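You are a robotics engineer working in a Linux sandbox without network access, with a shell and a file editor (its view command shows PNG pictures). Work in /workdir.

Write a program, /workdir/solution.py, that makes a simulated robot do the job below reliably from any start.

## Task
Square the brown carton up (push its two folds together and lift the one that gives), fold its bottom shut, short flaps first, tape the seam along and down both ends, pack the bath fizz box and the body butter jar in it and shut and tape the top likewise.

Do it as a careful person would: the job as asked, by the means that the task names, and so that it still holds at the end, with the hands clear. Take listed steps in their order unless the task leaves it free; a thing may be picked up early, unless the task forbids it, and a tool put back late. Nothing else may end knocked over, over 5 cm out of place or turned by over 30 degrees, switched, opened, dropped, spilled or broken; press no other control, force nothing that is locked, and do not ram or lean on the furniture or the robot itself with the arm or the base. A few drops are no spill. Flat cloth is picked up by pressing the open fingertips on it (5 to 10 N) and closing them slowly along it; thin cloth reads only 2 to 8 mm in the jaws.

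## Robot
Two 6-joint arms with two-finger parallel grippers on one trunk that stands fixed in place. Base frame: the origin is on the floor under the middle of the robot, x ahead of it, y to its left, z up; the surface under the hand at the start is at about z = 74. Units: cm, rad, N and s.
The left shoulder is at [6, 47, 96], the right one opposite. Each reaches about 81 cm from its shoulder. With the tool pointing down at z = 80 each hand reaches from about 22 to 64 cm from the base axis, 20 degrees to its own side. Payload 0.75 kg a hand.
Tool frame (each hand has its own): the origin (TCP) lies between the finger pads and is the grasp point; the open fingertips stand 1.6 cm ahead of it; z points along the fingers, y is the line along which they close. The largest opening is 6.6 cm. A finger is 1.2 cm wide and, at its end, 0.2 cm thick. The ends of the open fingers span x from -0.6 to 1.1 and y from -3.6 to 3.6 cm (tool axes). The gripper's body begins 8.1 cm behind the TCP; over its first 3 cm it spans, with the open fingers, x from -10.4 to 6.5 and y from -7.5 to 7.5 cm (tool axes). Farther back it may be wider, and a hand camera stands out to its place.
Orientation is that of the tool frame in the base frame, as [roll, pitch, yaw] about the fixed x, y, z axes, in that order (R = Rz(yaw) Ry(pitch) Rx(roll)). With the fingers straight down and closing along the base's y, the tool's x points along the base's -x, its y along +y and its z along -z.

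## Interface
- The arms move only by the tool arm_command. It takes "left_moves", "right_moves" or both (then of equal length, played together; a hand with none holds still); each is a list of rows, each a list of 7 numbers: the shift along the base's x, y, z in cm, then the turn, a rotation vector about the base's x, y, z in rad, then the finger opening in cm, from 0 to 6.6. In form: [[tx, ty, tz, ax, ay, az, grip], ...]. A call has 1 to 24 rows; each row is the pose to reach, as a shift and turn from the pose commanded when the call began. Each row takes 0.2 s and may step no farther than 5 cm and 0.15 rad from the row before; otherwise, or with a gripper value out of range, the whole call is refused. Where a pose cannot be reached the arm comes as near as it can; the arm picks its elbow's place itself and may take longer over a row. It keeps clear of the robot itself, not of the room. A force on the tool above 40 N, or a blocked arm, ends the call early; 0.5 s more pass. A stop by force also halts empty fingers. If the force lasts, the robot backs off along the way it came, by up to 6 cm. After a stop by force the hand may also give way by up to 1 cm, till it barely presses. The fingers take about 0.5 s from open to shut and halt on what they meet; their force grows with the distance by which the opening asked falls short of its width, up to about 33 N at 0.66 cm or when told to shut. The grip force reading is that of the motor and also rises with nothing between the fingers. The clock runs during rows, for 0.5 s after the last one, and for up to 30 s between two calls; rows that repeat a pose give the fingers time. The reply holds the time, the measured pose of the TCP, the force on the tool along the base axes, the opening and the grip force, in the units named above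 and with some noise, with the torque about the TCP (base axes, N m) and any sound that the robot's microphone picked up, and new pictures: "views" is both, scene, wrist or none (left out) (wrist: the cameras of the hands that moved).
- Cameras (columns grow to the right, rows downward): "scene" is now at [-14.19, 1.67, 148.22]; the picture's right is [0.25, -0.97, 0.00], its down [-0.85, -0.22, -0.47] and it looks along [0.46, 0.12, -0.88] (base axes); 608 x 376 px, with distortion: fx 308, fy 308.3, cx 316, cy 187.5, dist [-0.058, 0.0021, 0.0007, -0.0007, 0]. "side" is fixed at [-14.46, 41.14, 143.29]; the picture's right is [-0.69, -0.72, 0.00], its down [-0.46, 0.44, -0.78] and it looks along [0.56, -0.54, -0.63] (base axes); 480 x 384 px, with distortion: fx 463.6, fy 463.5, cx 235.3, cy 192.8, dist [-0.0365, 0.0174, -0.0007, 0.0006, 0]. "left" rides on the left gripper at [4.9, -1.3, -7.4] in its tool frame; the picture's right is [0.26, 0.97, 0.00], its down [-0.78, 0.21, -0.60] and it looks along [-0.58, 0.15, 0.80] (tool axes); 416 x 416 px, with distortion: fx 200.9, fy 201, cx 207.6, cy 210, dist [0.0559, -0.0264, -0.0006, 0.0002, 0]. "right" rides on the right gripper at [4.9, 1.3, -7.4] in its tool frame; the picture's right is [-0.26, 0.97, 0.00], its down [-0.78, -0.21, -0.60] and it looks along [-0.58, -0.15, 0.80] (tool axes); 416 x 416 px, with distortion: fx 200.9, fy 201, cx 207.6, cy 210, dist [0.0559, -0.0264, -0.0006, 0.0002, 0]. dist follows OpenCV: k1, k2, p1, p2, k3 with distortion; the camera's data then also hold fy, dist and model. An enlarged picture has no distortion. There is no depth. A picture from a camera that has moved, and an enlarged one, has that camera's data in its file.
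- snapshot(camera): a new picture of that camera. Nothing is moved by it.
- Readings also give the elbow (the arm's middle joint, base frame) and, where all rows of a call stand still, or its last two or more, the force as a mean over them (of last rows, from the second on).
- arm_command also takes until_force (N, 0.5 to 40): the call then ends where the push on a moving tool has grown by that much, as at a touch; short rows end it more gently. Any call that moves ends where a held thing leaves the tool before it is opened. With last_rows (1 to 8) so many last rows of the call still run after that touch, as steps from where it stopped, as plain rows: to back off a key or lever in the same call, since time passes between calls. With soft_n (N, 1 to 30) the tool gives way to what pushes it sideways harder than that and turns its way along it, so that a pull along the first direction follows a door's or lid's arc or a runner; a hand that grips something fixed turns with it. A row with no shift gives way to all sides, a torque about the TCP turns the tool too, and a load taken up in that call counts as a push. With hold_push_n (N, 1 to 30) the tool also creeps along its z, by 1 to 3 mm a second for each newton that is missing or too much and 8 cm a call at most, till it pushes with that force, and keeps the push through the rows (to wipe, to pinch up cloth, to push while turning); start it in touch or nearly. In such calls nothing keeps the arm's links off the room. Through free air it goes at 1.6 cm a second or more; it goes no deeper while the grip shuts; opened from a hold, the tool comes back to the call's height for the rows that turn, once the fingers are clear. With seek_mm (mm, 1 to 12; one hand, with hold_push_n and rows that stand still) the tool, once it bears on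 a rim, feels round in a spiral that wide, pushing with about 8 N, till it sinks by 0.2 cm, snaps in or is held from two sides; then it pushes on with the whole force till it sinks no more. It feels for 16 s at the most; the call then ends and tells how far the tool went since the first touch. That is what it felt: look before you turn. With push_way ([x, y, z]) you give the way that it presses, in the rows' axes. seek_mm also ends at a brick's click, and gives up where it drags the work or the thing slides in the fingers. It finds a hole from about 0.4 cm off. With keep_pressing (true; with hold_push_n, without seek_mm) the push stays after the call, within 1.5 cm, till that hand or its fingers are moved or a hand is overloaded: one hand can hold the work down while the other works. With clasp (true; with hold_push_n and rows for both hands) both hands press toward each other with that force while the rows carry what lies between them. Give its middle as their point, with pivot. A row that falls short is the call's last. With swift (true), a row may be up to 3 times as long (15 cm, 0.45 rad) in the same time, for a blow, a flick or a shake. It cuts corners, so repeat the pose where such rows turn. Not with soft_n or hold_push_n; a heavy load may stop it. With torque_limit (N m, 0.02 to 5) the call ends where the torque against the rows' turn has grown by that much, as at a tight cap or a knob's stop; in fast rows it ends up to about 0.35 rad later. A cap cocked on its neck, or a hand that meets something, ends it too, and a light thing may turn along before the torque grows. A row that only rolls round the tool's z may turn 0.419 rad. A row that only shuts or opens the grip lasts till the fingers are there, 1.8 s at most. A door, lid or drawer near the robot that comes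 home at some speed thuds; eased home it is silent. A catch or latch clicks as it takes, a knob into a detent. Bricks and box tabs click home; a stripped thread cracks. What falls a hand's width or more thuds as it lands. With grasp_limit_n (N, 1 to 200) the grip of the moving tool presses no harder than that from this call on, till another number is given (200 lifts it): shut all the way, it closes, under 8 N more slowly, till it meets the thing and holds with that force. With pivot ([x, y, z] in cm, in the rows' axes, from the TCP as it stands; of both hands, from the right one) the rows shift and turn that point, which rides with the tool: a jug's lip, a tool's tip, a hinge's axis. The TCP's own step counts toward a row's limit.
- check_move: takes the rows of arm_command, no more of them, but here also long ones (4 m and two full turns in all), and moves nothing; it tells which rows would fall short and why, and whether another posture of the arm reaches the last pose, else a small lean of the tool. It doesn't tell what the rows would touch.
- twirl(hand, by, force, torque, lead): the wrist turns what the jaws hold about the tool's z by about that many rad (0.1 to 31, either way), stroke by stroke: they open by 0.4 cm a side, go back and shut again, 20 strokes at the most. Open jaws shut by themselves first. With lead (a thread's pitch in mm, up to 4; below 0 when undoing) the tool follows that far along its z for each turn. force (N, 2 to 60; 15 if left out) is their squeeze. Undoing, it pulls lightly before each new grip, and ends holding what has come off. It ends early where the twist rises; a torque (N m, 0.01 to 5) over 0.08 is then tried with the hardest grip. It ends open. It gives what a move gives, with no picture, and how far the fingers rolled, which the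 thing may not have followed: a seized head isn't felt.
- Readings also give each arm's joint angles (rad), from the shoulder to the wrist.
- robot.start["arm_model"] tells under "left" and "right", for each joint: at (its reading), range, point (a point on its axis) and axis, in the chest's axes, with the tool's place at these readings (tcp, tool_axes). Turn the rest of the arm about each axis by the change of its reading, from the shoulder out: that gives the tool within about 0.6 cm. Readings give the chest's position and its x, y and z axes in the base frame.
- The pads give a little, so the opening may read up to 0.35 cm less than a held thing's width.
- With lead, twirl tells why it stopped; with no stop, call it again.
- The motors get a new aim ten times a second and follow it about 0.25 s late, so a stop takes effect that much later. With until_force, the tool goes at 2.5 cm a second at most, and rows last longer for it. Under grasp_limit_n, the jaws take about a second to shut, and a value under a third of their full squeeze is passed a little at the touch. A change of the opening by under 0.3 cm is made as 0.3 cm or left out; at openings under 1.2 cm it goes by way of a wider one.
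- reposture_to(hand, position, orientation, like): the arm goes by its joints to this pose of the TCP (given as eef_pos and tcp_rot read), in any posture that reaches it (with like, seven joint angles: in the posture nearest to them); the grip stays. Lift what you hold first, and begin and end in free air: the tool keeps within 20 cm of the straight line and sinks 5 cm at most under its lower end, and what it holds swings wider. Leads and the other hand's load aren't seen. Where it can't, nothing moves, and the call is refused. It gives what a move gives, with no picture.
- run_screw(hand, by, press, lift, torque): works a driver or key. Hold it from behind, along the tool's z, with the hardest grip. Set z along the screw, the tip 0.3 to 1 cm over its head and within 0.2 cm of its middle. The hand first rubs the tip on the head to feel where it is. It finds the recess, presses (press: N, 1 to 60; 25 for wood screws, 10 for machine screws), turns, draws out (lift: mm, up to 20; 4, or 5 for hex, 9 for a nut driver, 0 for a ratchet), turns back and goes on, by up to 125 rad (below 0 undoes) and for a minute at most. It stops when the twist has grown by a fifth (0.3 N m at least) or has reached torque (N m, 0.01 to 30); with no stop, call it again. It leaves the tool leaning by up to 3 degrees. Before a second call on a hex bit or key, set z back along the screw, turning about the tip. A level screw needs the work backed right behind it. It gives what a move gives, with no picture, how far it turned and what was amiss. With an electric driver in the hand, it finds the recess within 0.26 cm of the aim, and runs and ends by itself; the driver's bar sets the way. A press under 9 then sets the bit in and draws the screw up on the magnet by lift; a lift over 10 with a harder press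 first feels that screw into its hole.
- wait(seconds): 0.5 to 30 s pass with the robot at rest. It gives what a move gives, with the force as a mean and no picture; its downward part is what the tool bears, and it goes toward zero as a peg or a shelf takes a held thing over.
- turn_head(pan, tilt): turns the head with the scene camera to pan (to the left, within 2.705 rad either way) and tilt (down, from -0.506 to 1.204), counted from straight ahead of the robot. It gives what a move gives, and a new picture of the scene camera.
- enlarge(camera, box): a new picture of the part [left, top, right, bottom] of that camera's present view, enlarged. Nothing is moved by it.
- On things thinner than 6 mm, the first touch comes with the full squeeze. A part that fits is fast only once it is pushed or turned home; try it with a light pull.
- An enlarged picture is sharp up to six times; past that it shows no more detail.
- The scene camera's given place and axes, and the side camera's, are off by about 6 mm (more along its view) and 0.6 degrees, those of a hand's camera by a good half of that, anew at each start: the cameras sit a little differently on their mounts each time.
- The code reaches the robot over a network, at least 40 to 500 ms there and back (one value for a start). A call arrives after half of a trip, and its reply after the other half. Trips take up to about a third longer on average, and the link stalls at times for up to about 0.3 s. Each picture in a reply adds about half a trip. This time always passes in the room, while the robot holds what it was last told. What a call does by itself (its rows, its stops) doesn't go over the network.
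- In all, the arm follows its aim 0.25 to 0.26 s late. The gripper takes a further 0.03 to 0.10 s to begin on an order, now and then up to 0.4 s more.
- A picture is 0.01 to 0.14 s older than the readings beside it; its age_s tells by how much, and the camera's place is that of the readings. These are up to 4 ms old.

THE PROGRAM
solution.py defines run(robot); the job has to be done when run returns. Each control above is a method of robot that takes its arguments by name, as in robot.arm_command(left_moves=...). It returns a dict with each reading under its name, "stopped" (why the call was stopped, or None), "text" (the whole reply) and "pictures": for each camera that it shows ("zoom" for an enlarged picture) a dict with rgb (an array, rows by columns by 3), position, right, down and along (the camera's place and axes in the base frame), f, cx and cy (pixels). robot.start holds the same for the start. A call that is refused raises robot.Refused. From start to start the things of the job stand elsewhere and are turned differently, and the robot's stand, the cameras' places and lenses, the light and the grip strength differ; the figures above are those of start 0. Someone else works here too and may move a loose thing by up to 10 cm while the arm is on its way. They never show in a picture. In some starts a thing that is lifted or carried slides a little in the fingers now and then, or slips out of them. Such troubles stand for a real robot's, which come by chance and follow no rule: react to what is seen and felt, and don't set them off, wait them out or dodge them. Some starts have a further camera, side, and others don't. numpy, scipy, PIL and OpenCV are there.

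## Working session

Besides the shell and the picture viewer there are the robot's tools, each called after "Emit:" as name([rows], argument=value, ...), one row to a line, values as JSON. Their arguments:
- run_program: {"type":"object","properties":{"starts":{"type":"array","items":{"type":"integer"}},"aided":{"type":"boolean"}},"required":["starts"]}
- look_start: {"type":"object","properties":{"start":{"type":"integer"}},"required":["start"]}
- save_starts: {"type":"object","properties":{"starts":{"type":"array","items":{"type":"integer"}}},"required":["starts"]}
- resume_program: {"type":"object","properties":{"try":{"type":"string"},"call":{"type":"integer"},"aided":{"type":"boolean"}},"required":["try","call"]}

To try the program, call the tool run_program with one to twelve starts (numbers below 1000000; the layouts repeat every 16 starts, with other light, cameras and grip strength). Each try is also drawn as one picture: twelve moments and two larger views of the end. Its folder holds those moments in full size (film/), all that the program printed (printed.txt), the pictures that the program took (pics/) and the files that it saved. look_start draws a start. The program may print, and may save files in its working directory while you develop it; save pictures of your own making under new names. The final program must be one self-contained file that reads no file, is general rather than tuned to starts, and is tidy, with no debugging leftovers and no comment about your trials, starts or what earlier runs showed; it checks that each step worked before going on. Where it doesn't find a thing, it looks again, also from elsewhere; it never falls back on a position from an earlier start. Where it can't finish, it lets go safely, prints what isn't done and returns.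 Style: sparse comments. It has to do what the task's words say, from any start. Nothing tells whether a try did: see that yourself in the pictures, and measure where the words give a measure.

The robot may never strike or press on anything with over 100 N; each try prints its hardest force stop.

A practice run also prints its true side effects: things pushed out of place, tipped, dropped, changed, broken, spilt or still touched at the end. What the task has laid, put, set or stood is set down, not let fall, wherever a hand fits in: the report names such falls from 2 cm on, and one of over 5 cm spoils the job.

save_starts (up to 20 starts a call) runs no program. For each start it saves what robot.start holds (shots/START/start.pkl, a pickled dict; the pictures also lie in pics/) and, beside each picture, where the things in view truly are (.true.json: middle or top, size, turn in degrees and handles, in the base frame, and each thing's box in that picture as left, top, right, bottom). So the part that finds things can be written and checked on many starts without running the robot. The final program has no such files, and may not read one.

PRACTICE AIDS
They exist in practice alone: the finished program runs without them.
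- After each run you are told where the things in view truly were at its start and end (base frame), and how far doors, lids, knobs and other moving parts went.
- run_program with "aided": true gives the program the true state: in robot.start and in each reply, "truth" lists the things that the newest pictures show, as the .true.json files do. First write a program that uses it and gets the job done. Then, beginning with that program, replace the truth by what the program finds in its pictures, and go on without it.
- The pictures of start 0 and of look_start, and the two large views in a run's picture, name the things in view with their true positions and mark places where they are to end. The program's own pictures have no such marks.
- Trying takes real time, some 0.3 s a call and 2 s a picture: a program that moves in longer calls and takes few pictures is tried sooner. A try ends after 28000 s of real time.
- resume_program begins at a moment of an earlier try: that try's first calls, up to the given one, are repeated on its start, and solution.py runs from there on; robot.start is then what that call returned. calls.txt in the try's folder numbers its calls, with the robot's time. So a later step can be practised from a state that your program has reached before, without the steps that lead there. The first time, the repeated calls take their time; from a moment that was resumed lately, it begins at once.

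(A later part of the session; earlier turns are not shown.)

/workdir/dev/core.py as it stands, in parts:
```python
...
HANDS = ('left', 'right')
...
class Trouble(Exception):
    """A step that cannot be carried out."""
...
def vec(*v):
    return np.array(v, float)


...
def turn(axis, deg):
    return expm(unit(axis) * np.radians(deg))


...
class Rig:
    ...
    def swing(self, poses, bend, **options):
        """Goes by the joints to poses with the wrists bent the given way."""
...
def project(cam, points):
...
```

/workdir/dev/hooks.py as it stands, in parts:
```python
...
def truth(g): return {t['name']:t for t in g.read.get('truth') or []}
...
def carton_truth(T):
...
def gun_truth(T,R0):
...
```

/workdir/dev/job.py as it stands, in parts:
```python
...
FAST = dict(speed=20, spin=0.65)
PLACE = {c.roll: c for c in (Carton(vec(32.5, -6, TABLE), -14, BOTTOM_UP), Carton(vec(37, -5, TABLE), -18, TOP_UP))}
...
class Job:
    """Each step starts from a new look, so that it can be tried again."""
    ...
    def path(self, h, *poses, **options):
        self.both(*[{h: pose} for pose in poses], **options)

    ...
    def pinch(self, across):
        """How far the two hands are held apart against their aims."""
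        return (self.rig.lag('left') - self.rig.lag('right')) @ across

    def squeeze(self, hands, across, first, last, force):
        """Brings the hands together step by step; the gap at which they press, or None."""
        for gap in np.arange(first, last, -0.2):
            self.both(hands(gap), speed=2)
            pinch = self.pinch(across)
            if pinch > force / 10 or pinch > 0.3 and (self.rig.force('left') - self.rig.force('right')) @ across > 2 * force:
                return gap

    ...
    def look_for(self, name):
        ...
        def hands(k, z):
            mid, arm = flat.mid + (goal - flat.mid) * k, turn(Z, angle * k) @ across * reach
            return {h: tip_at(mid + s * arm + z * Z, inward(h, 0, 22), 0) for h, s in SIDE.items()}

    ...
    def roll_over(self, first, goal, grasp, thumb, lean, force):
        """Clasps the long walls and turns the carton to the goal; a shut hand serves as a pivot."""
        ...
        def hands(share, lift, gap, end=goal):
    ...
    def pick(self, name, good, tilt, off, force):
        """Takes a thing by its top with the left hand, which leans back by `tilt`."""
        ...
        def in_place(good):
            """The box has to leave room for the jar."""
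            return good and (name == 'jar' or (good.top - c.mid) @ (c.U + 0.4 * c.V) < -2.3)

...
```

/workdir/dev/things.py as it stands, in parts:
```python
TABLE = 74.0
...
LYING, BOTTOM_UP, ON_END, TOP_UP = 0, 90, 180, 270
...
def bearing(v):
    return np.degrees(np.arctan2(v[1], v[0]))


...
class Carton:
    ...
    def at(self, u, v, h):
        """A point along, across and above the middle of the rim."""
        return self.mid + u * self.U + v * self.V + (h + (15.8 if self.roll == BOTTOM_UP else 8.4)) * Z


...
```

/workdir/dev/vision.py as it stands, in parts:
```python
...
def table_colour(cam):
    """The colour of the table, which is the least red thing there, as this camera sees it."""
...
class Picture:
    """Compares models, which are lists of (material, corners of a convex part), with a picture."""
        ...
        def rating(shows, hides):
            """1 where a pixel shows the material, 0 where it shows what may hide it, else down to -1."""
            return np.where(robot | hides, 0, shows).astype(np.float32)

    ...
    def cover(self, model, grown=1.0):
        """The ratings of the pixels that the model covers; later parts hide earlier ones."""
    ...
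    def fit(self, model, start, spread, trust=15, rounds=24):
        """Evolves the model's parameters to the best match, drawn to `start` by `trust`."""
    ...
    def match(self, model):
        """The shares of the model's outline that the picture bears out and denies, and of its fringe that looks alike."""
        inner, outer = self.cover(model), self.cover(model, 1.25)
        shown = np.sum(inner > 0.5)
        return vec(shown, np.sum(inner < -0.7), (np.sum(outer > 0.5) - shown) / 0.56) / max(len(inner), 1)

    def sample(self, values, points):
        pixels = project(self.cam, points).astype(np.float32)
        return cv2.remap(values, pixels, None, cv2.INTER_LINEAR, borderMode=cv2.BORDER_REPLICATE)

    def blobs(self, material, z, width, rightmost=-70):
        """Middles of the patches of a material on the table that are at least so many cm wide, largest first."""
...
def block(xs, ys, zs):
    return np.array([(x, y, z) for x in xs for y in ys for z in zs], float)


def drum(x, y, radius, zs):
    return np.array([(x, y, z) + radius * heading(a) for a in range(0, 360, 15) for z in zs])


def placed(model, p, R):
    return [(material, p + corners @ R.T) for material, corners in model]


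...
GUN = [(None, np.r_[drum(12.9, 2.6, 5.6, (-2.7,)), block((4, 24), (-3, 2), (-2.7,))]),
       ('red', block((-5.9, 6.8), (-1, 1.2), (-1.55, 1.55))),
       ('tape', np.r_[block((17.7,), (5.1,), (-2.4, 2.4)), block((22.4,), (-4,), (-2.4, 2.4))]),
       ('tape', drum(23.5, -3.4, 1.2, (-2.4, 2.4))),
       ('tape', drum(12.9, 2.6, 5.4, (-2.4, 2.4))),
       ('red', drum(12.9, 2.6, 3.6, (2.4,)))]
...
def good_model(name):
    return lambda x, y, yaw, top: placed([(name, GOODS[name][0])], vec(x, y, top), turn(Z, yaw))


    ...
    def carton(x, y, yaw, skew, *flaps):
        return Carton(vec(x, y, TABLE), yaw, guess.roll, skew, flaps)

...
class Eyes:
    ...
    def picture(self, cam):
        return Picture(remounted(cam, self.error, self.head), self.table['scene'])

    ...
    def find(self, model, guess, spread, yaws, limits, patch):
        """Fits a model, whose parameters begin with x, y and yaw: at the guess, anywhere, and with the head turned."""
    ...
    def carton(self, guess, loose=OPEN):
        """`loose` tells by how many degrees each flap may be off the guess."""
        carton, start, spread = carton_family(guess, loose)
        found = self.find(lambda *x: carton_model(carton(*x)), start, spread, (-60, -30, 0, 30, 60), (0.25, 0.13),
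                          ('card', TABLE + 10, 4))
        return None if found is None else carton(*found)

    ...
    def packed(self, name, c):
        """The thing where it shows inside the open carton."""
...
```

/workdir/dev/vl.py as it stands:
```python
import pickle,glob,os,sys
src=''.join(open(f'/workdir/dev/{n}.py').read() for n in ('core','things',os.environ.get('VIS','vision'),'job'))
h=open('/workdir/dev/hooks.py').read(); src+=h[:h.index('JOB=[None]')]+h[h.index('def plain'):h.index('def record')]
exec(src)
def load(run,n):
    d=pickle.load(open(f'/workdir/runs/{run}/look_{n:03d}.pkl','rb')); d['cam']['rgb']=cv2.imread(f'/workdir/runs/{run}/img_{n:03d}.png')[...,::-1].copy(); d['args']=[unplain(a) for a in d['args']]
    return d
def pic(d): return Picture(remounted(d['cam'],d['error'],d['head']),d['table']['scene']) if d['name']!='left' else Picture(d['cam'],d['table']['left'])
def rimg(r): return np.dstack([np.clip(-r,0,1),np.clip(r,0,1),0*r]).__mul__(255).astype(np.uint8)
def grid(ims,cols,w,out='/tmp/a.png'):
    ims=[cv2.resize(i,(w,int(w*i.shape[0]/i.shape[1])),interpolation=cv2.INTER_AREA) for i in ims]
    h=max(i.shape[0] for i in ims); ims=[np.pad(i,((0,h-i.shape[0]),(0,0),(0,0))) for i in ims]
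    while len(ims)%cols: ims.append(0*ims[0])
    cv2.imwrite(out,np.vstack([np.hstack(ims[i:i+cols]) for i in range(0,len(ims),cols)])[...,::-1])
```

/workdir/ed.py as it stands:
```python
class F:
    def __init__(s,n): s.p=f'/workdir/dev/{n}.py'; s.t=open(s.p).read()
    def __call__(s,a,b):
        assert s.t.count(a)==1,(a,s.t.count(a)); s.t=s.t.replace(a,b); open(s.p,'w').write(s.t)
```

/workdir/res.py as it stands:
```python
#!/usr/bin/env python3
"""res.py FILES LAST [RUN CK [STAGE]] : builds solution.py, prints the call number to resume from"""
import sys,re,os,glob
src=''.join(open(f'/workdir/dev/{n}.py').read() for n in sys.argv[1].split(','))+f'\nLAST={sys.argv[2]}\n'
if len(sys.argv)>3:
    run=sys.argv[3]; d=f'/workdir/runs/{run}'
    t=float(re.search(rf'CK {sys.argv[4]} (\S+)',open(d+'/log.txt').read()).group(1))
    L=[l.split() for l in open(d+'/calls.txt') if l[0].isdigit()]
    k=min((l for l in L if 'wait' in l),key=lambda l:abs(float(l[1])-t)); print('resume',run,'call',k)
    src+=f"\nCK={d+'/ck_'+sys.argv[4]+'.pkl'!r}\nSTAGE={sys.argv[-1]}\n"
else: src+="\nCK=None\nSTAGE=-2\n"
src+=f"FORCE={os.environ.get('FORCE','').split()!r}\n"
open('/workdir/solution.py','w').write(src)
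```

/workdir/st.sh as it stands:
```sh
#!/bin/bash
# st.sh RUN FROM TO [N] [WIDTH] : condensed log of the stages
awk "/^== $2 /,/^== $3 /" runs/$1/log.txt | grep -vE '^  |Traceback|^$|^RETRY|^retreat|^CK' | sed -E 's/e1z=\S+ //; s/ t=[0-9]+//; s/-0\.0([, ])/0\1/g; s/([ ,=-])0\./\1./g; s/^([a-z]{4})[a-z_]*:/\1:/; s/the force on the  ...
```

View /tmp/a.png

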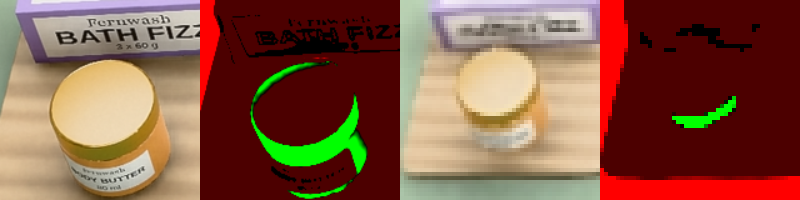

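```bash
cd /workdir/dev && python3 - <<'E'
from vl import *
d=load('088_start59',14); P=pic(d); t=d['truth']['body butter jar']; c=vec(*t['centre'])
M=good_model('jar')
for off in((0,0),(-2,0),(-3,-1),(1,1),(0,-1.5)):
    f=P.fit(M,vec(c[0]+off[0],c[1]+off[1],0,80.3),(0.8,0.8,0,0)); print(off,(f[:2]-c[:2]).round(2),P.match(M(*f)))
W=pic(load('088_start59',15))
for w in(0.7,1): print(w,np.round(W.blobs('jar',78,w,-25),1),c)
import glob
for run in sorted(glob.glob('../runs/08[78]_*')):
    run=run[8:]; out=''
    for f in sorted(glob.glob(f'../runs/{run}/look_*.pkl')):
        e=pickle.load(open(f,'rb'))
        if e['kind']=='packed' and e['args'][0]=='jar':
            d=load(run,int(f[-7:-4])); P=pic(d); c=d['args'][1]
            pts=np.array([[c.at(u, v, -2.6) for u in np.arange(-3, 10, 0.5)] for v in np.arange(-6.5, 7, 0.5)])
            L=P.sample(P.light,pts); H=P.sample(P.hue,pts); g=P.sample(P.rating['jar'],pts)>0; card=P.sample(P.rating['card'],pts)>0
            out+=f' | gold {(g&(L>-0.3)).sum()} glare {(card&(L>0)&(H[...,0]<0.3)).sum()} bright {(card&(L>0)&~g).sum()}'
    print(run,out)
E
cd ..; ./st.sh 089_start49 2 3 40 | sed -n 11,30p
```

```text
(0, 0) [-0.01 -0.01] [0.24 0.   0.  ]
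(-2, 0) [-3.75 -1.15] [0.27 0.   0.05]
(-3, -1) [-4.07 -1.33] [0.27 0.   0.07]
(1, 1) [-0.01  0.03] [0.24 0.   0.  ]
(0, -1.5) [-0.01 -0.07] [0.24 0.   0.  ]
0.7 [[33.3 20.1 78. ]] [35.3 21.3 77.6]
1 [[33.6 21.2 78. ]
 [34.8 19.3 78. ]] [35.3 21.3 77.6]
087_start34  | gold 0 glare 0 bright 0 | gold 35 glare 4 bright 0
087_start36  | gold 0 glare 0 bright 0 | gold 27 glare 3 bright 4
087_start40  | gold 0 glare 0 bright 0 | gold 69 glare 0 bright 0
087_start42  | gold 0 glare 0 bright 0 | gold 67 glare 1 bright 7
087_start45 
087_start46  | gold 0 glare 0 bright 0 | gold 34 glare 4 bright 10
088_start48  | gold 0 glare 0 bright 0 | gold 61 glare 0 bright 0
088_start49 
088_start51  | gold 0 glare 0 bright 0 | gold 34 glare 3 bright 3
088_start53  | gold 0 glare 0 bright 0 | gold 0 glare 0 bright 0 | gold 65 glare 0 bright 0
088_start54  | gold 0 glare 0 bright 0 | gold 39 glare 0 bright 2
088_start55  | gold 0 glare 0 bright 0 | gold 68 glare 0 bright 0
088_start57  | gold 0 glare 0 bright 0 | gold 43 glare 3 bright 4
088_start59 
sque:3 c=35.3,-8.0,84.8 y-2 | l 33.8,.4,88.8 e=.2,.1,-.4 F=-8,8,6 | r 33.0,-15.8,89.1 e=.1,.0,-.1 F=-8,-5,7 
sque:3 c=35.5,-7.9,84.9 y-2 | l 33.9,.4,88.8 e=.4,.2,-.4 F=-9,12,6 | r 33.2,-15.7,89.1 e=.2,-.1,-.1 F=-8,-9,6 
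sque:3 c=35.7,-7.9,84.9 y-2 | l 34.2,.3,88.7 e=.6,.4,-.4 F=-9,17,7 | r 33.3,-15.7,89.1 e=.3,-.3,-.1 F=-9,-12,8 
sque:3 c=35.9,-7.9,84.9 y-3 | l 34.4,.3,88.8 e=.9,.6,-.4 F=-9,20,8 | r 33.6,-15.7,89.1 e=.6,-.5,-.1 F=-9,-18,8 
roll:32 c=35.7,-7.9,87.6 y-3 | l 34.3,.4,91.6 e=.8,.7,-.6 F=10,2,-10 | r 33.4,-15.7,91.9 e=.3,-.5,-.3 F=8,-7,-10 
roll:36 c=35.6,-7.8,89.6 y-4 pitch=-10 | l 35.1,.5,93.9 e=.9,.5,-.5 F=-3,11,-9 | r 33.8,-15.6,94.1 e=.5,-.6,-.2 F=9,-8,-8 
roll:36 c=35.4,-7.5,91.2 y-6 th=87 pitch=-20 | l 35.8,.7,95.8 e=1.0,.6,-.2 F=-2,11,-8 | r 34.1,-15.3,95.7 e=.5,-.5,-.3 F=8,-8,-9 
roll:36 c=35.1,-7.3,92.5 y-7 th=86 pitch=-31 | l 36.5,.8,97.2 e=.9,.6,.1 F=-0,8,-7 | r 34.3,-15.1,96.8 e=.3,-.4,-.3 F=8,-7,-9 
roll:36 c=34.8,-7.0,92.8 y-9 th=86 pitch=-40 | l 37.1,.9,97.2 e=.8,.7,-.3 F=-9,12,4 | r 34.5,-15.0,97.1 e=.2,-.4,-.4 F=8,-6,-9 
roll:36 c=34.5,-6.8,92.9 y-9 th=86 F[0 0 0 0] pitch=-50 | l 2.0,8.1,7.3 e=.9,.7,-.3 F=-10,13,4 | r 1.5,-7.9,7.3 e=.2,-.3,-.3 F=4,-6,0 
roll:36 c=34.2,-6.6,92.5 y-10 th=86 F[0 0 0 0] pitch=-61 | l 2.6,8.1,6.5 e=.8,.7,-.3 F=-10,14,4 | r 2.2,-7.9,6.5 e=.1,-.3,-.4 F=2,-7,3 
roll:36 c=33.8,-6.5,91.5 y-11 th=86 F[0 0 0 0] pitch=-71 | l 3.2,8.1,5.0 e=.6,.7,-.5 F=-9,13,4 | r 2.7,-7.9,5.1 e=.0,-.4,-.3 F=1,-7,3 
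roll:36 c=33.6,-6.2,89.5 y-12 th=85 F[0 0 0 0] pitch=-81 | l 3.7,8.1,2.3 e=.7,.8,-.4 F=-10,13,5 | r 3.2,-7.9,2.5 e=.1,-.2,-.2 F=1,-6,3 
roll:36 c=33.3,-5.9,86.8 y-14 th=85 F[0 0 0 0] pitch=-88 | l 4.1,8.1,-1.1 e=.7,.8,-.5 F=-9,12,5 | r 3.6,-7.8,-.8 e=.0,-.2,-.2 F=-8,-10,6 
roll:39 c=33.4,-5.9,86.2 y-14 th=85 F[0 0 0 0] | l 4.2,8.1,-1.6 e=.9,.9,-.4 F=-8,14,6 | r 3.6,-7.9,-1.5 e=.1,-.1,-.2 F=-9,-12,7 
roll:39 c=33.5,-5.9,86.0 y-14 th=84 F[0 0 0 0] | l 4.2,8.0,-1.7 e=.9,.8,-.1 F=-9,13,9 | r 3.4,-7.9,-1.8 e=.1,-.1,-.2 F=-8,-11,8 
roll:39 c=33.4,-5.9 y-14 th=84 F[0 0 0 0] | l 4.2,8.0,-1.7 e=1.0,.8,.2 F=-9,15,10 | r 3.5,-7.9,-1.9 e=.1,-.2,.0 F=-9,-11,11 
SEE carton roll_over:43 34,-6,-13,-7,0,0,0,0 err .2,.1,.2,.9 F0,-0,-0,-0
roll:48 c=32.4,-6.1 y-14 F[0 0 0 0] | l 3.3,8.1,-1.8 e=1.1,.9,.2 F=-8,20,10 | r 4.3,-8.0,-2.0 e=.2,-.2,.0 F=-12,-14,12 
SEE carton roll_over:43 33,-6,-14,0,0,0,0,0 err .2,.1,.2,-.5 F0,-0,-0,-0
```

```bash
cd /workdir && cat > dev/x.py <<'E'
def tip_up(self):
    goal = replace(PLACE[BOTTOM_UP], flaps=self.carton.flaps)
    self.roll_over(LYING, goal, vec(-2, 0, 4.3), 90, dict.fromkeys(HANDS, (0, 0, 0, 0)), 13)
Job.tip_up=tip_up
E
./res.py core,things,vision,job,hooks,x 2 088_start49 1
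```

```text
resume 088_start49 call ['187', '272.4', 's', 'wait']
```

Emit:
resume_program(try="088_start49", call=187, aided=true)

```text
start 49: the program ran to its end; ended at 321 s after 37 calls; force stops 0; side effects: none; picture: runs/090_start49/film.png
truly, at the start (base frame, cm): brown carton middle [36.9, 3.9, 74.2], turned 2.0 degrees; bath fizz box middle [46.8, 29.2, 77.4], turned -102.0 degrees; brown carton inside top [37.0, 0.2, 81.8], turned 2.0 degrees; body butter jar middle [38.0, 31.6, 77.6], turned -105.0 degrees; brown carton left bottom flap middle [34.1, -3.9, 74.8], turned to 0.0 degrees (shut 90.0, open 0.0); brown carton left wall middle [33.9, 3.8, 74.8], turned to 2.0 degrees (shut 90.0, open 0.0); brown carton front bottom flap middle [37.2, -4.2, 74.2], turned to 0.0 degrees (shut 90.0, open 0.0); order board middle [42.1, 30.5, 74.4], turned -105.0 degrees; brown carton left top flap middle [33.7, 11.6, 74.8], turned to 0.0 degrees (shut 90.0, open 0.0); brown carton front top flap middle [36.7, 12.0, 74.2], turned to 0.0 degrees (shut 90.0, open 0.0); brown carton back bottom flap middle [52.1, -3.7, 75.1], turned to 0.0 degrees (shut 90.0, open 0.0); brown carton back top flap middle [51.6, 12.5, 75.1], turned to 0.0 degrees (shut 90.0, open 0.0); brown carton back wall middle [51.9, 4.4, 75.1], turned to 178.0 degrees (shut 90.0, open 0.0)
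truly, at the end (base frame, cm): brown carton middle [34.3, 1.2, 85.9], turned 166.0 degrees; bath fizz box middle [46.8, 29.2, 77.4], turned -102.0 degrees; brown carton inside top [32.5, -6.2, 89.6], turned 166.0 degrees; body butter jar middle [38.0, 31.6, 77.6], turned -105.0 degrees; brown carton back bottom flap middle [30.7, -13.7, 94.0], turned to 0.5 degrees (shut 90.0, open 0.0); brown carton front bottom flap middle [34.3, 1.2, 94.0], turned to 0.0 degrees (shut 90.0, open 0.0); brown carton back wall middle [30.7, -13.7, 85.9], turned to 89.8 degrees (shut 90.0, open 0.0); brown carton right bottom flap middle [22.2, -3.7, 93.6], turned to 0.4 degrees (shut 90.0, open 0.0); brown carton left bottom flap middle [42.9, -8.8, 93.6], turned to 0.1 degrees (shut 90.0, open 0.0); brown carton right wall middle [22.1, -3.7, 85.9], turned to 90.2 degrees (shut 90.0, open 0.0); brown carton left wall middle [42.9, -8.8, 85.9], turned to 90.2 degrees (shut 90.0, open 0.0); brown carton back top flap middle [30.7, -13.7, 77.8], turned to 0.3 degrees (shut 90.0, open 0.0); red tape gun middle [41.0, -38.0, 76.9], turned 10.0 degrees; brown carton front top flap middle [34.3, 1.1, 77.8], turned to 1.7 degrees (shut 90.0, open 0.0); order board middle [42.1, 30.5, 74.4], turned -105.0 degrees; brown carton right top flap middle [22.2, -3.7, 78.2], turned to 0.2 degrees (shut 90.0, open 0.0)
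truly, parts that move: brown carton left bottom flap turns from 90 (shut) to 0 (open) degrees: 0 at the start, 0 to 0.1 on the way, 0.1 at the end; brown carton left wall turns from 90 (shut) to 0 (open) degrees: 2 at the start, 2 to 90.2 on the way, 90.2 at the end; brown carton front bottom flap turns from 90 (shut) to 0 (open) degrees: 0 at the start, 0 to 0 on the way, 0 at the end; brown carton left top flap turns from 90 (shut) to 0 (open) degrees: 0 at the start, 0 to 0.3 on the way, 0.3 at the end; brown carton front top flap turns from 90 (shut) to 0 (open) degrees: 0 at the start, 0 to 2.8 on the way, 1.7 at the end; brown carton back bottom flap turns from 90 (shut) to 0 (open) degrees: 0 at the start, 0 to 0.5 on the way, 0.5 at the end; brown carton back top flap turns from 90 (shut) to 0 (open) degrees: 0 at the start, 0 to 0.5 on the way, 0.3 at the end; brown carton back wall turns from 90 (shut) to 0 (open) degrees: 178 at the start, 89.8 to 178 on the way, 89.8 at the end
done
```

```bash
cd /workdir && ./st.sh 090_start49 2 3 40 | sed -n 12,28p; python3 - <<'E'
import json
for l in open('/workdir/runs/088_start49/truth.jsonl'):
    e=json.loads(l)
    if 295<e['t']<299: print({k:v for k,v in e['r'].items() if 'open' in k or 'grip' in k or k in('stopped','heard','clock')})
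E
```

```text
sque:3 c=35.5,-7.9,84.9 y-2 | l 33.9,.4,88.6 e=.4,.2,-.5 F=-6,12,5 | r 33.2,-15.7,89.1 e=.2,-.1,-.1 F=-9,-9,9 
sque:3 c=35.7,-7.9,84.9 y-2 | l 34.1,.4,88.7 e=.6,.4,-.5 F=-8,17,8 | r 33.3,-15.7,89.1 e=.4,-.3,-.1 F=-10,-13,8 
roll:32 c=35.5,-7.9,87.6 y-3 | l 34.0,.4,91.5 e=.4,.5,-.6 F=8,1,-10 | r 33.1,-15.7,91.8 e=.1,-.3,-.3 F=6,-5,-9 
roll:36 c=35.4,-7.8,89.8 y-4 th=88 pitch=-10 | l 34.8,.5,94.1 e=.6,.4,-.2 F=-1,6,-8 | r 33.6,-15.6,94.1 e=.3,-.4,-.3 F=9,-4,-8 
roll:36 c=35.2,-7.5,91.3 y-6 th=88 pitch=-20 | l 35.5,.7,95.7 e=.6,.4,-.2 F=-2,6,-8 | r 33.9,-15.4,95.7 e=.3,-.4,-.2 F=8,-3,-9 
roll:36 c=34.9,-7.2,92.5 y-7 th=86 pitch=-30 | l 36.1,.8,97.2 e=.6,.4,.1 F=-0,5,-6 | r 34.1,-15.1,96.8 e=.2,-.2,-.3 F=9,-3,-9 
roll:36 c=34.7,-7.1,92.8 y-10 th=86 pitch=-40 | l 36.9,.9,97.2 e=.6,.5,-.3 F=-10,11,4 | r 34.4,-15.0,97.3 e=.1,-.2,-.3 F=9,-3,-9 
roll:36 c=34.5,-6.9,92.9 y-9 th=87 F[0 0 0 0] pitch=-49 | l 1.8,8.2,7.1 e=.6,.5,-.4 F=-10,11,4 | r 1.4,-7.8,7.6 e=.1,-.2,0 F=3,-5,2 
roll:36 c=34.2,-6.7,92.3 y-10 th=86 F[0 0 0 0] pitch=-59 | l 2.4,8.1,6.4 e=.5,.5,-.4 F=-10,10,4 | r 2.0,-7.8,6.5 e=.0,-.1,-.3 F=2,-3,5 
roll:36 c=33.9,-6.4,91.3 y-11 th=86 F[0 0 0 0] pitch=-68 | l 2.9,8.2,5.0 e=.4,.6,-.4 F=-10,9,4 | r 2.6,-7.8,5.2 e=0,-.1,-.3 F=3,-4,4 
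roll:36 c=33.6,-6.3,89.1 y-13 th=86 F[0 0 0 0] pitch=-77 | l 3.4,8.1,2.3 e=.4,.5,-.5 F=-10,9,5 | r 3.1,-7.8,2.5 e=-.1,-.2,-.2 F=3,-2,4 
roll:36 c=33.4,-6.0,86.5 y-14 th=86 F[0 0 0 0] pitch=-87 | l 3.8,8.1,-1.0 e=.6,.6,-.4 F=-10,10,5 | r 3.6,-7.8,-.7 e=.2,-.1,-.1 F=-8,-8,6 
roll:39 c=33.3,-6.0,86.0 y-14 th=85 F[0 0 0 0] | l 3.9,8.1,-1.4 e=.5,.6,-.2 F=-9,10,8 | r 3.6,-7.8,-1.3 e=.1,0,-.1 F=-6,-8,7 
roll:39 c=33.3,-5.9 y-14 th=85 F[0 0 0 0] | l 4.0,8.0,-1.5 e=.6,.6,.1 F=-9,11,10 | r 3.6,-7.9,-1.6 e=.0,.0,.0 F=-8,-9,9 
SEE carton roll_over:43 33,-6,-14,-6,0,0,0,0 err .2,.1,.1,.6 F0,-0,-0,-0
roll:48 c=32.5,-6.2 y-14 F[0 0 0 0] | l 3.3,8.1,-1.6 e=.8,.5,0 F=-9,17,9 | r 4.3,-7.9,-1.6 e=.2,-.1,0 F=-11,-13,12 
SEE carton roll_over:43 33,-6,-14,-0,0,0,0,0 err .1,.1,.1,.3 F0,-0,-0,-0
{'stopped': None, 'clock': 296.1, 'left_opening': 6.56, 'left_gripper_force': 0.0, 'right_opening': 6.56, 'right_gripper_force': 0.1}
{'stopped': None, 'clock': 298.6, 'left_opening': 6.59, 'left_gripper_force': 0.2, 'right_opening': 6.59, 'right_gripper_force': 0.3}
```

```bash
cd /workdir && python3 - <<'E'
import sys; sys.path.insert(0,'/workdir')
from ed import F
rep=F('job')
rep("""        rig.swing(hands(0, 14, 7), -1, **FAST)
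""","""        def clasp(share, lift, gap, least):
            gap = self.squeeze(lambda gap: hands(share, lift, gap), start.V, gap, least, force)
            if gap is None:
                raise Trouble('the carton is not between the hands')
            return gap

        rig.swing(hands(0, 14, 7), -1, **FAST)
""")
rep("""        gap = self.squeeze(lambda gap: hands(0, 0, gap), start.V, 0.4, -3, force)
        if gap is None:
            raise Trouble('the carton is not between the hands')
""","""        gap = clasp(0, 0, 0.4, -3)
""")
rep("""speed=6, spin=0.35)
        self.carton = end = goal
""","""speed=6, spin=0.35)
            if self.pinch(start.V) < 0.42:
                gap = clasp(ks[-1], lifts[-1], gap - 0.2, gap - 1.3)
        self.carton = end = goal
""")
rep("(0, 0, 0, 0)), 15)","(0, 0, 0, 0)), 17.5)")
rep("""            good = self.eyes.packed(name, c)
            if in_place(good):
                return
            self.pick(name, good or self.look_for(name), tilt, off, force)
""","""            good = self.lifted == name and self.eyes.packed(name, c)
            if in_place(good):
                return
            self.pick(name, good or self.look_for(name), tilt, off, force)
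""")
rep("self.picked_at = self.missed = None","self.lifted = self.picked_at = self.missed = None")
rep("arm.load, self.picked_at = (1.5, np.zeros(3)), (p, arm.R, 0)","arm.load, self.lifted, self.picked_at = (1.5, np.zeros(3)), name, (p, arm.R, 0)")
rep=F('vision')
rep("""                       'box': rating(pale, gold > 0),
""","""                       'box': rating(pale, gold > 0),
""")
rep("""                       'air': bright}
""","""                       'air': bright}
        self.rating['rim'] = 2 * self.rating['jar']
""")
rep("""GOODS = {'box': (block((-6.25, 6.25), (-2.4, 2.4), (-5, 0)), 5.0), 'jar': (drum(0, 0, 2.8, (-5.4, 0)), 5.4)}
""","""HEIGHT = {'box': 5.0, 'jar': 5.4}
# The rim of the jar's lid counts double, since the lid's top may mirror a lamp.
GOODS = {'box': [('box', block((-6.25, 6.25), (-2.4, 2.4), (-5, 0)))],
         'jar': [('jar', drum(0, 0, 2.8, (-5.4, 0))), ('rim', drum(0, 0, 2.8, (-1.7, 0))), ('jar', drum(0, 0, 2.8, (0,)))]}
""")
rep("placed([(name, GOODS[name][0])], vec","placed(GOODS[name], vec")
rep("height = GOODS[name][1]\n","height = HEIGHT[name]\n")
rep("21), GOODS[name][1]","21), HEIGHT[name]")
E
cd dev; cat > e21.py <<'E'
from vl import *
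import glob
old=lambda x,y,yaw,top: placed(GOODS['jar'][:1],vec(x,y,top),turn(Z,yaw)); new=good_model('jar')
E={'old':[], 'new':[]}; W={'old':[], 'new':[]}
for run in sorted(glob.glob('../runs/08[0-8]_*')):
    run=run[8:]; n=0
    for f in sorted(glob.glob(f'../runs/{run}/look_*.pkl')):
        e=pickle.load(open(f,'rb'))
        if e['kind'] in('good','close_up') and e['name']!='scene' and 'body butter jar' in e['truth'] and (e['args'][0]=='jar' or '59' in run) and n<3:
            n+=1; d=load(run,int(f[-7:-4])); P=pic(d); t=d['truth']['body butter jar']; c=vec(*t['centre'])
            for k,M in(('old',old),('new',new)):
                if e['kind']=='good':
                    r=P.fit(M,vec(c[0]-2,c[1]-0.5,0,80.3),(0.8,0.8,0,0)); E[k].append([*(r[:2]-c[:2]),*P.match(M(*r))])
                    if '59' in run: print(k,E[k][-1])
                else:
                    r=P.fit(M,vec(c[0],c[1],0,80.3),(1,1,0,0.4),100); W[k].append([*(r[:2]-c[:2]),r[3]-80.3,*P.match(M(*r))])
for D in E,W:
  for k,v in D.items():
    v=np.array(v); print(k,len(v),'med',np.median(v,0),'std',v.std(0),'min',v.min(0),'max',v.max(0))
print((np.array(W['new'])-W['old']).mean(0),np.abs(np.array(W['new'])-W['old']).max(0))
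E
python3 e21.py
```

```text
old [np.float64(-3.904637616049712), np.float64(-1.2429558452874403), np.float64(0.27029406585666493), np.float64(0.0), np.float64(0.059115035343244526)]
new [np.float64(-0.07489866156839042), np.float64(-0.052199280324870756), np.float64(0.23845787720133269), np.float64(0.0), np.float64(0.004249677024546134)]
old [np.float64(-3.8491623225309013), np.float64(-1.2010838899364025), np.float64(0.2500836400133824), np.float64(0.0), np.float64(0.05317115136452707)]
new [np.float64(-0.10570118048535448), np.float64(-0.029268619899148973), np.float64(0.23726134014349995), np.float64(0.0), np.float64(0.004343218498636229)]
old [np.float64(-3.7828704937282396), np.float64(-1.1810222771545327), np.float64(0.24599901006434582), np.float64(0.0), np.float64(0.051264524948735464)]
new [np.float64(-0.11235662047217687), np.float64(-0.016197806992842345), np.float64(0.23723249027237353), np.float64(0.0), np.float64(0.004125555864369093)]
old 40 med [-0.15 -0.19  0.57  0.    0.  ] std [0.98 0.29 0.17 0.   0.01] min [-3.9  -1.24  0.25  0.    0.  ] max [ 0.   -0.01  0.87  0.    0.06]
new 40 med [-0.08 -0.11  0.57  0.    0.  ] std [0.06 0.1  0.18 0.   0.  ] min [-0.21 -0.31  0.24  0.   -0.  ] max [0.07 0.06 0.86 0.   0.01]
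old 16 med [ 0.15  0.18 -0.23  0.71  0.    0.  ] std [0.82 0.66 0.23 0.1  0.   0.01] min [-1.56 -1.03 -0.53  0.5   0.    0.  ] max [1.33 1.48 0.47 0.93 0.01 0.06]
new 16 med [ 0.13  0.16 -0.2   0.71  0.    0.  ] std [0.78 0.7  0.23 0.1  0.   0.01] min [-1.59 -1.3  -0.41  0.5   0.    0.  ] max [1.08 1.52 0.55 0.92 0.01 0.05]
[-0.06 -0.04  0.06 -0.01  0.    0.  ] [0.36 0.27 0.2  0.04 0.01 0.01]
```

```bash
cd /workdir && python3 - <<'E'
import sys; sys.path.insert(0,'/workdir')
from ed import F
rep=F('vision')
rep("""        found = self.find(good_model(name), start, (0.8, 0.8, 8 * (name == 'box'), 0),
                          (0, 45, 90, 135) if name == 'box' else (0,), (0.25, 0.2), (name, TABLE + 4, 1.4, -25))
""","""        spin, yaws, share, width = (8, (0, 45, 90, 135), 0.25, 1.4) if name == 'box' else (0, (0,), 0.17, 0.8)
        found = self.find(good_model(name), start, (0.8, 0.8, spin, 0), yaws, (share, 0.2), (name, TABLE + 4, width, -25))
""")
rep("""        shown = (picture.sample(picture.rating[name], points) > 0) & (picture.sample(picture.light, points) > -0.3)
""","""        own, card, light = (picture.sample(values, points)
                            for values in (picture.rating[name], picture.rating['card'], picture.light))
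        shown = (own > 0) & (light > -0.3) | (name == 'jar') & (card > 0) & (light > 0)
""")
E
grep -l "shots" dev/*.py | tr '\n' ' '; sed -n 1,60p dev/expo.py | cut -c1-220 | head -40
```

```text
dev/col.py dev/cov.py dev/expo.py dev/fg.py dev/fg7.py dev/fg8.py dev/fric.py dev/joff.py dev/lay.py dev/mock.py dev/pk.py dev/poses.py dev/qmap.py dev/reach.py dev/reach2.py dev/stiff.py dev/t1.py dev/t5.py dev/t7.py dev/td.py dev/tq.py import sys; sys.path.insert(0,'dev')
from vl import *
rows=[]
for s in sorted(os.listdir('shots'),key=int):
    st=pickle.load(open(f'shots/{s}/start.pkl','rb')); cam=st['pictures']['scene']
    T=json.load(open(f'shots/{s}/pics/000_scene.true.json')); T=T if isinstance(T,list) else [v for v in T.values() if isinstance(v,list)][0]
    T={t['name']:t for t in T}
    P=np.array([vec(*t['centre'])+(dx,dy,0.2) for n,t in T.items() if ('left' in n or 'back' in n) and 'centre' in t for dx in(-1.5,0,1.5) for dy in (-1.5,0,1.5)])
    u,v=project(cam,P).astype(int).T; ok=(u>0)&(v>0)&(u<607)&(v<375)
    c=cv2.GaussianBlur(cam['rgb'].astype(np.float32),(0,0),0.9)[v[ok],u[ok]]; c=c[c[:,0]>0.8*c[:,0].max()]; c=np.median(c,0)
    t=np.exp(table_colour(cam))-6
    rows.append((int(s),t,c))
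pickle.dump(rows,open('/tmp/expo.pkl','wb'))
rows.sort(key=lambda r:r[2][0])
for s,t,c in rows[:4]+rows[4:-16:5]+rows[-16:]:
    d=np.log(c+6)-np.log(t+6); print(s,t.round(),c.round(),f'red {d[0]-d[1]:.2f} yel {d[1]-d[2]:.2f} light {d[1]:.2f}')
```

Emit:
save_starts(starts=[2000,2001,2002,2003,2004,2005,2006,2007,2008,2009,2010,2011,2012,2013,2014,2015,2016,2017,2018,2019])

```text
shots/2000: start.pkl, pics/000_scene.true.json, pics/000_right.true.json, pics/000_left.true.json, pics/000_side.true.json
shots/2001: start.pkl, pics/000_scene.true.json, pics/000_right.true.json, pics/000_left.true.json, pics/000_side.true.json
shots/2002: start.pkl, pics/000_scene.true.json, pics/000_right.true.json, pics/000_left.true.json, pics/000_side.true.json
shots/2003: start.pkl, pics/000_scene.true.json, pics/000_right.true.json, pics/000_left.true.json, pics/000_side.true.json
shots/2004: start.pkl, pics/000_scene.true.json, pics/000_right.true.json, pics/000_left.true.json, pics/000_side.true.json
shots/2005: start.pkl, pics/000_scene.true.json, pics/000_right.true.json, pics/000_left.true.json, pics/000_side.true.json
shots/2006: start.pkl, pics/000_scene.true.json, pics/000_right.true.json, pics/000_left.true.json, pics/000_side.true.json
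shots/2007: start.pkl, pics/000_scene.true.json, pics/000_right.true.json, pics/000_left.true.json, pics/000_side.true.json
shots/2008: start.pkl, pics/000_scene.true.json, pics/000_right.true.json, pics/000_left.true.json, pics/000_side.true.json
shots/2009: start.pkl, pics/000_scene.true.json, pics/000_right.true.json, pics/000_left.true.json, pics/000_side.true.json
shots/2010: start.pkl, pics/000_scene.true.json, pics/000_right.true.json, pics/000_left.true.json, pics/000_side.true.json
shots/2011: start.pkl, pics/000_scene.true.json, pics/000_right.true.json, pics/000_left.true.json, pics/000_side.true.json
shots/2012: start.pkl, pics/000_scene.true.json, pics/000_right.true.json, pics/000_left.true.json, pics/000_side.true.json
shots/2013: start.pkl, pics/000_scene.true.json, pics/000_right.true.json, pics/000_left.true.json, pics/000_side.true.json
shots/2014: start.pkl, pics/000_scene.true.json, pics/000_right.true.json, pics/000_left.true.json, pics/000_side.true.json
shots/2015: start.pkl, pics/000_scene.true.json, pics/000_right.true.json, pics/000_left.true.json, pics/000_side.true.json
shots/2016: start.pkl, pics/000_scene.true.json, pics/000_right.true.json, pics/000_left.true.json, pics/000_side.true.json
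shots/2017: start.pkl, pics/000_scene.true.json, pics/000_right.true.json, pics/000_left.true.json, pics/000_side.true.json
shots/2018: start.pkl, pics/000_scene.true.json, pics/000_right.true.json, pics/000_left.true.json, pics/000_side.true.json
shots/2019: start.pkl, pics/000_scene.true.json, pics/000_right.true.json, pics/000_left.true.json, pics/000_side.true.json
```

```bash
cd /workdir && cat > dev/e22.py <<'E'
import sys; sys.path.insert(0,'dev')
from vl import *
R={}
for s in sorted(os.listdir('shots'),key=int):
    if len(sys.argv)>1 and int(s)<int(sys.argv[1]): continue
    st=pickle.load(open(f'shots/{s}/start.pkl','rb')); cam=st['pictures']['scene']
    T=json.load(open(f'shots/{s}/pics/000_scene.true.json')); T=T if isinstance(T,list) else [v for v in T.values() if isinstance(v,list)][0]
    T={t['name']:t for t in T}
    P=Picture(cam,table_colour(cam))
    for n,full in(('jar','body butter jar'),('box','bath fizz box'),('gun','red tape gun'),('flat','brown carton')):
        if full not in T: continue
        t=T[full]
        if n=='gun':
            o,G=gun_truth(T,turn(Z,t['yaw'])); M=lambda x,y,a:placed(GUN,vec(x,y,76.9),turn(Z,a)); x0=vec(*o[:2],t['yaw']); sp=(1,1,3); patch=('red',77.5,1.5); c=o; tol=15
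        elif n=='flat':
            ct=carton_truth(T)
            if ct is None: continue
            M=flat_model; x0=vec(*ct.c[:2],bearing(ct.R[:,0]),0); sp=(1,1,3,0); patch=('card',74,4); c=ct.c; tol=14
        else:
            M=good_model(n); c=vec(*t['centre']); x0=vec(*c[:2],t['yaw'],74.9+HEIGHT[n]); sp=(.8,.8,0,0); patch=(n,78,1.4 if n=='box' else .8,-25); tol=5
        f=P.fit(M,x0,sp,2,8); m=P.match(M(*f)); cov=P.cover(M(*f)); hid=np.mean(cov==0)
        B=P.blobs(*patch); idx=[i for i,b in enumerate(B) if np.linalg.norm((b-c)[:2])<tol]
        R.setdefault(n,[]).append((m[0],m[1],hid,int(s),idx[0] if idx else -1,len(B)))
for n,v in R.items():
    print(n,len(v),'low',' '.join(f'{s}:{a:.2f}/h{h:.2f}' for a,b,h,s,i,k in sorted(v,key=lambda r:r[0]/(1.001-r[2]))[:6]))
    print('  denied',' '.join(f'{s}:{b:.2f}' for a,b,h,s,i,k in sorted(v,key=lambda r:-r[1])[:4]))
    print('  blob',' '.join(f'{s}:{i}/{k}/h{h:.1f}' for a,b,h,s,i,k in v if i!=0))
E
python3 dev/e22.py
```

```text
jar 96 low 1028:0.05/h0.00 2016:0.09/h0.00 1024:0.09/h0.00 1049:0.10/h0.00 1036:0.10/h0.00 2005:0.11/h0.00
  denied 1006:0.06 1050:0.01 1002:0.01 1054:0.01
  blob 
box 96 low 1025:0.74/h0.10 1012:0.79/h0.11 1002:0.88/h0.02 0:0.88/h0.03 12:0.91/h0.00 2007:0.82/h0.10
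  denied 1025:0.12 1002:0.11 1012:0.09 12:0.08
  blob 
gun 40 low 2016:0.51/h0.01 1057:0.52/h0.01 1008:0.53/h0.01 1025:0.53/h0.01 1049:0.56/h0.01 1006:0.57/h0.00
  denied 1008:0.11 1025:0.11 1006:0.11 1057:0.09
  blob 
flat 94 low 9:0.93/h0.00 1035:0.94/h0.00 1025:0.94/h0.00 1055:0.95/h0.00 1008:0.94/h0.02 1052:0.95/h0.00
  denied 9:0.03 1025:0.03 1006:0.03 1055:0.02
  blob 
```

```bash
cd /workdir && cat > dev/e23.py <<'E'
import sys; sys.path.insert(0,'dev')
from vl import *
R=[]
for s in sorted(os.listdir('shots'),key=int):
    st=pickle.load(open(f'shots/{s}/start.pkl','rb')); cam=st['pictures']['scene']
    T=json.load(open(f'shots/{s}/pics/000_scene.true.json')); T=T if isinstance(T,list) else [v for v in T.values() if isinstance(v,list)][0]
    t={t['name']:t for t in T}['body butter jar']; P=Picture(cam,table_colour(cam)); M=good_model('jar'); c=vec(*t['centre'])
    f=P.fit(M,vec(*c[:2],0,80.3),(.8,.8,0,0),2,8); u,v=project(cam,c).astype(int); cut=lambda a:cv2.resize(a[v-14:v+14,u-14:u+14],(84,84),interpolation=0)
    R.append((P.match(M(*f))[0],int(s),np.vstack([cut(cam['rgb']),cut(rimg(P.rating['jar']))])))
R.sort(key=lambda r:r[0]); print([(round(float(a),2),s) for a,s,_ in R[:20]]); grid([r[2] for r in R[:20]],10,84)
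E
python3 dev/e23.py
```

```text
[(0.05, 1028), (0.09, 2016), (0.09, 1024), (0.1, 1049), (0.1, 1036), (0.11, 2005), (0.11, 1057), (0.11, 4), (0.12, 2019), (0.12, 1047), (0.12, 2004), (0.12, 2003), (0.12, 1012), (0.12, 2011), (0.12, 1044), (0.16, 2018), (0.17, 1004), (0.17, 1026), (0.18, 2007), (0.21, 5)]
```

View /tmp/a.png

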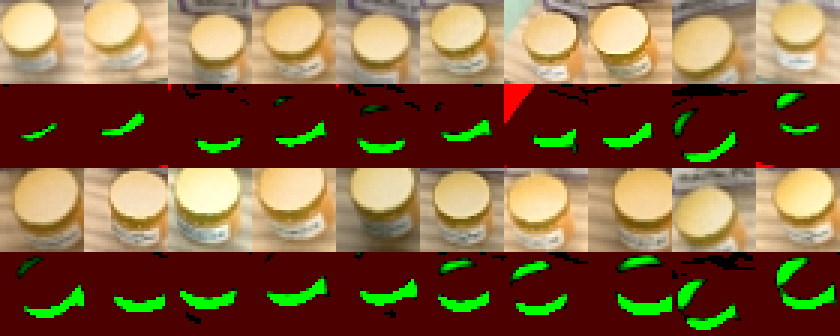

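```bash
cd /workdir && sed -i 's/(0, (0,), 0.17, 0.8)/(0, (0,), 0.1, 0.7)/' dev/vision.py && python3 dev/e22.py 1020 | head -3; ./res.py core,things,stub,job,hooks 99 && JIT=2,2,7 python3 dev/mock.py 3 | tail -2; ./res.py core,things,vision,job,hooks 99
```

```text
jar 59 low 1028:0.05/h0.00 2016:0.09/h0.00 1024:0.09/h0.00 1049:0.10/h0.00 1036:0.10/h0.00 2005:0.11/h0.00
  denied 1050:0.01 1054:0.01 1020:0.00 1021:0.00
  blob 
left qmin [ 0.46 -0.24  0.67 -2.36 -1.45 -1.35] qmax [1.38 1.05 2.36 2.68 1.78 2.99]
right qmin [-0.39 -0.6   1.06 -2.83 -1.66 -2.79] qmax [2.   0.84 2.76 2.34 1.79 3.  ]
```

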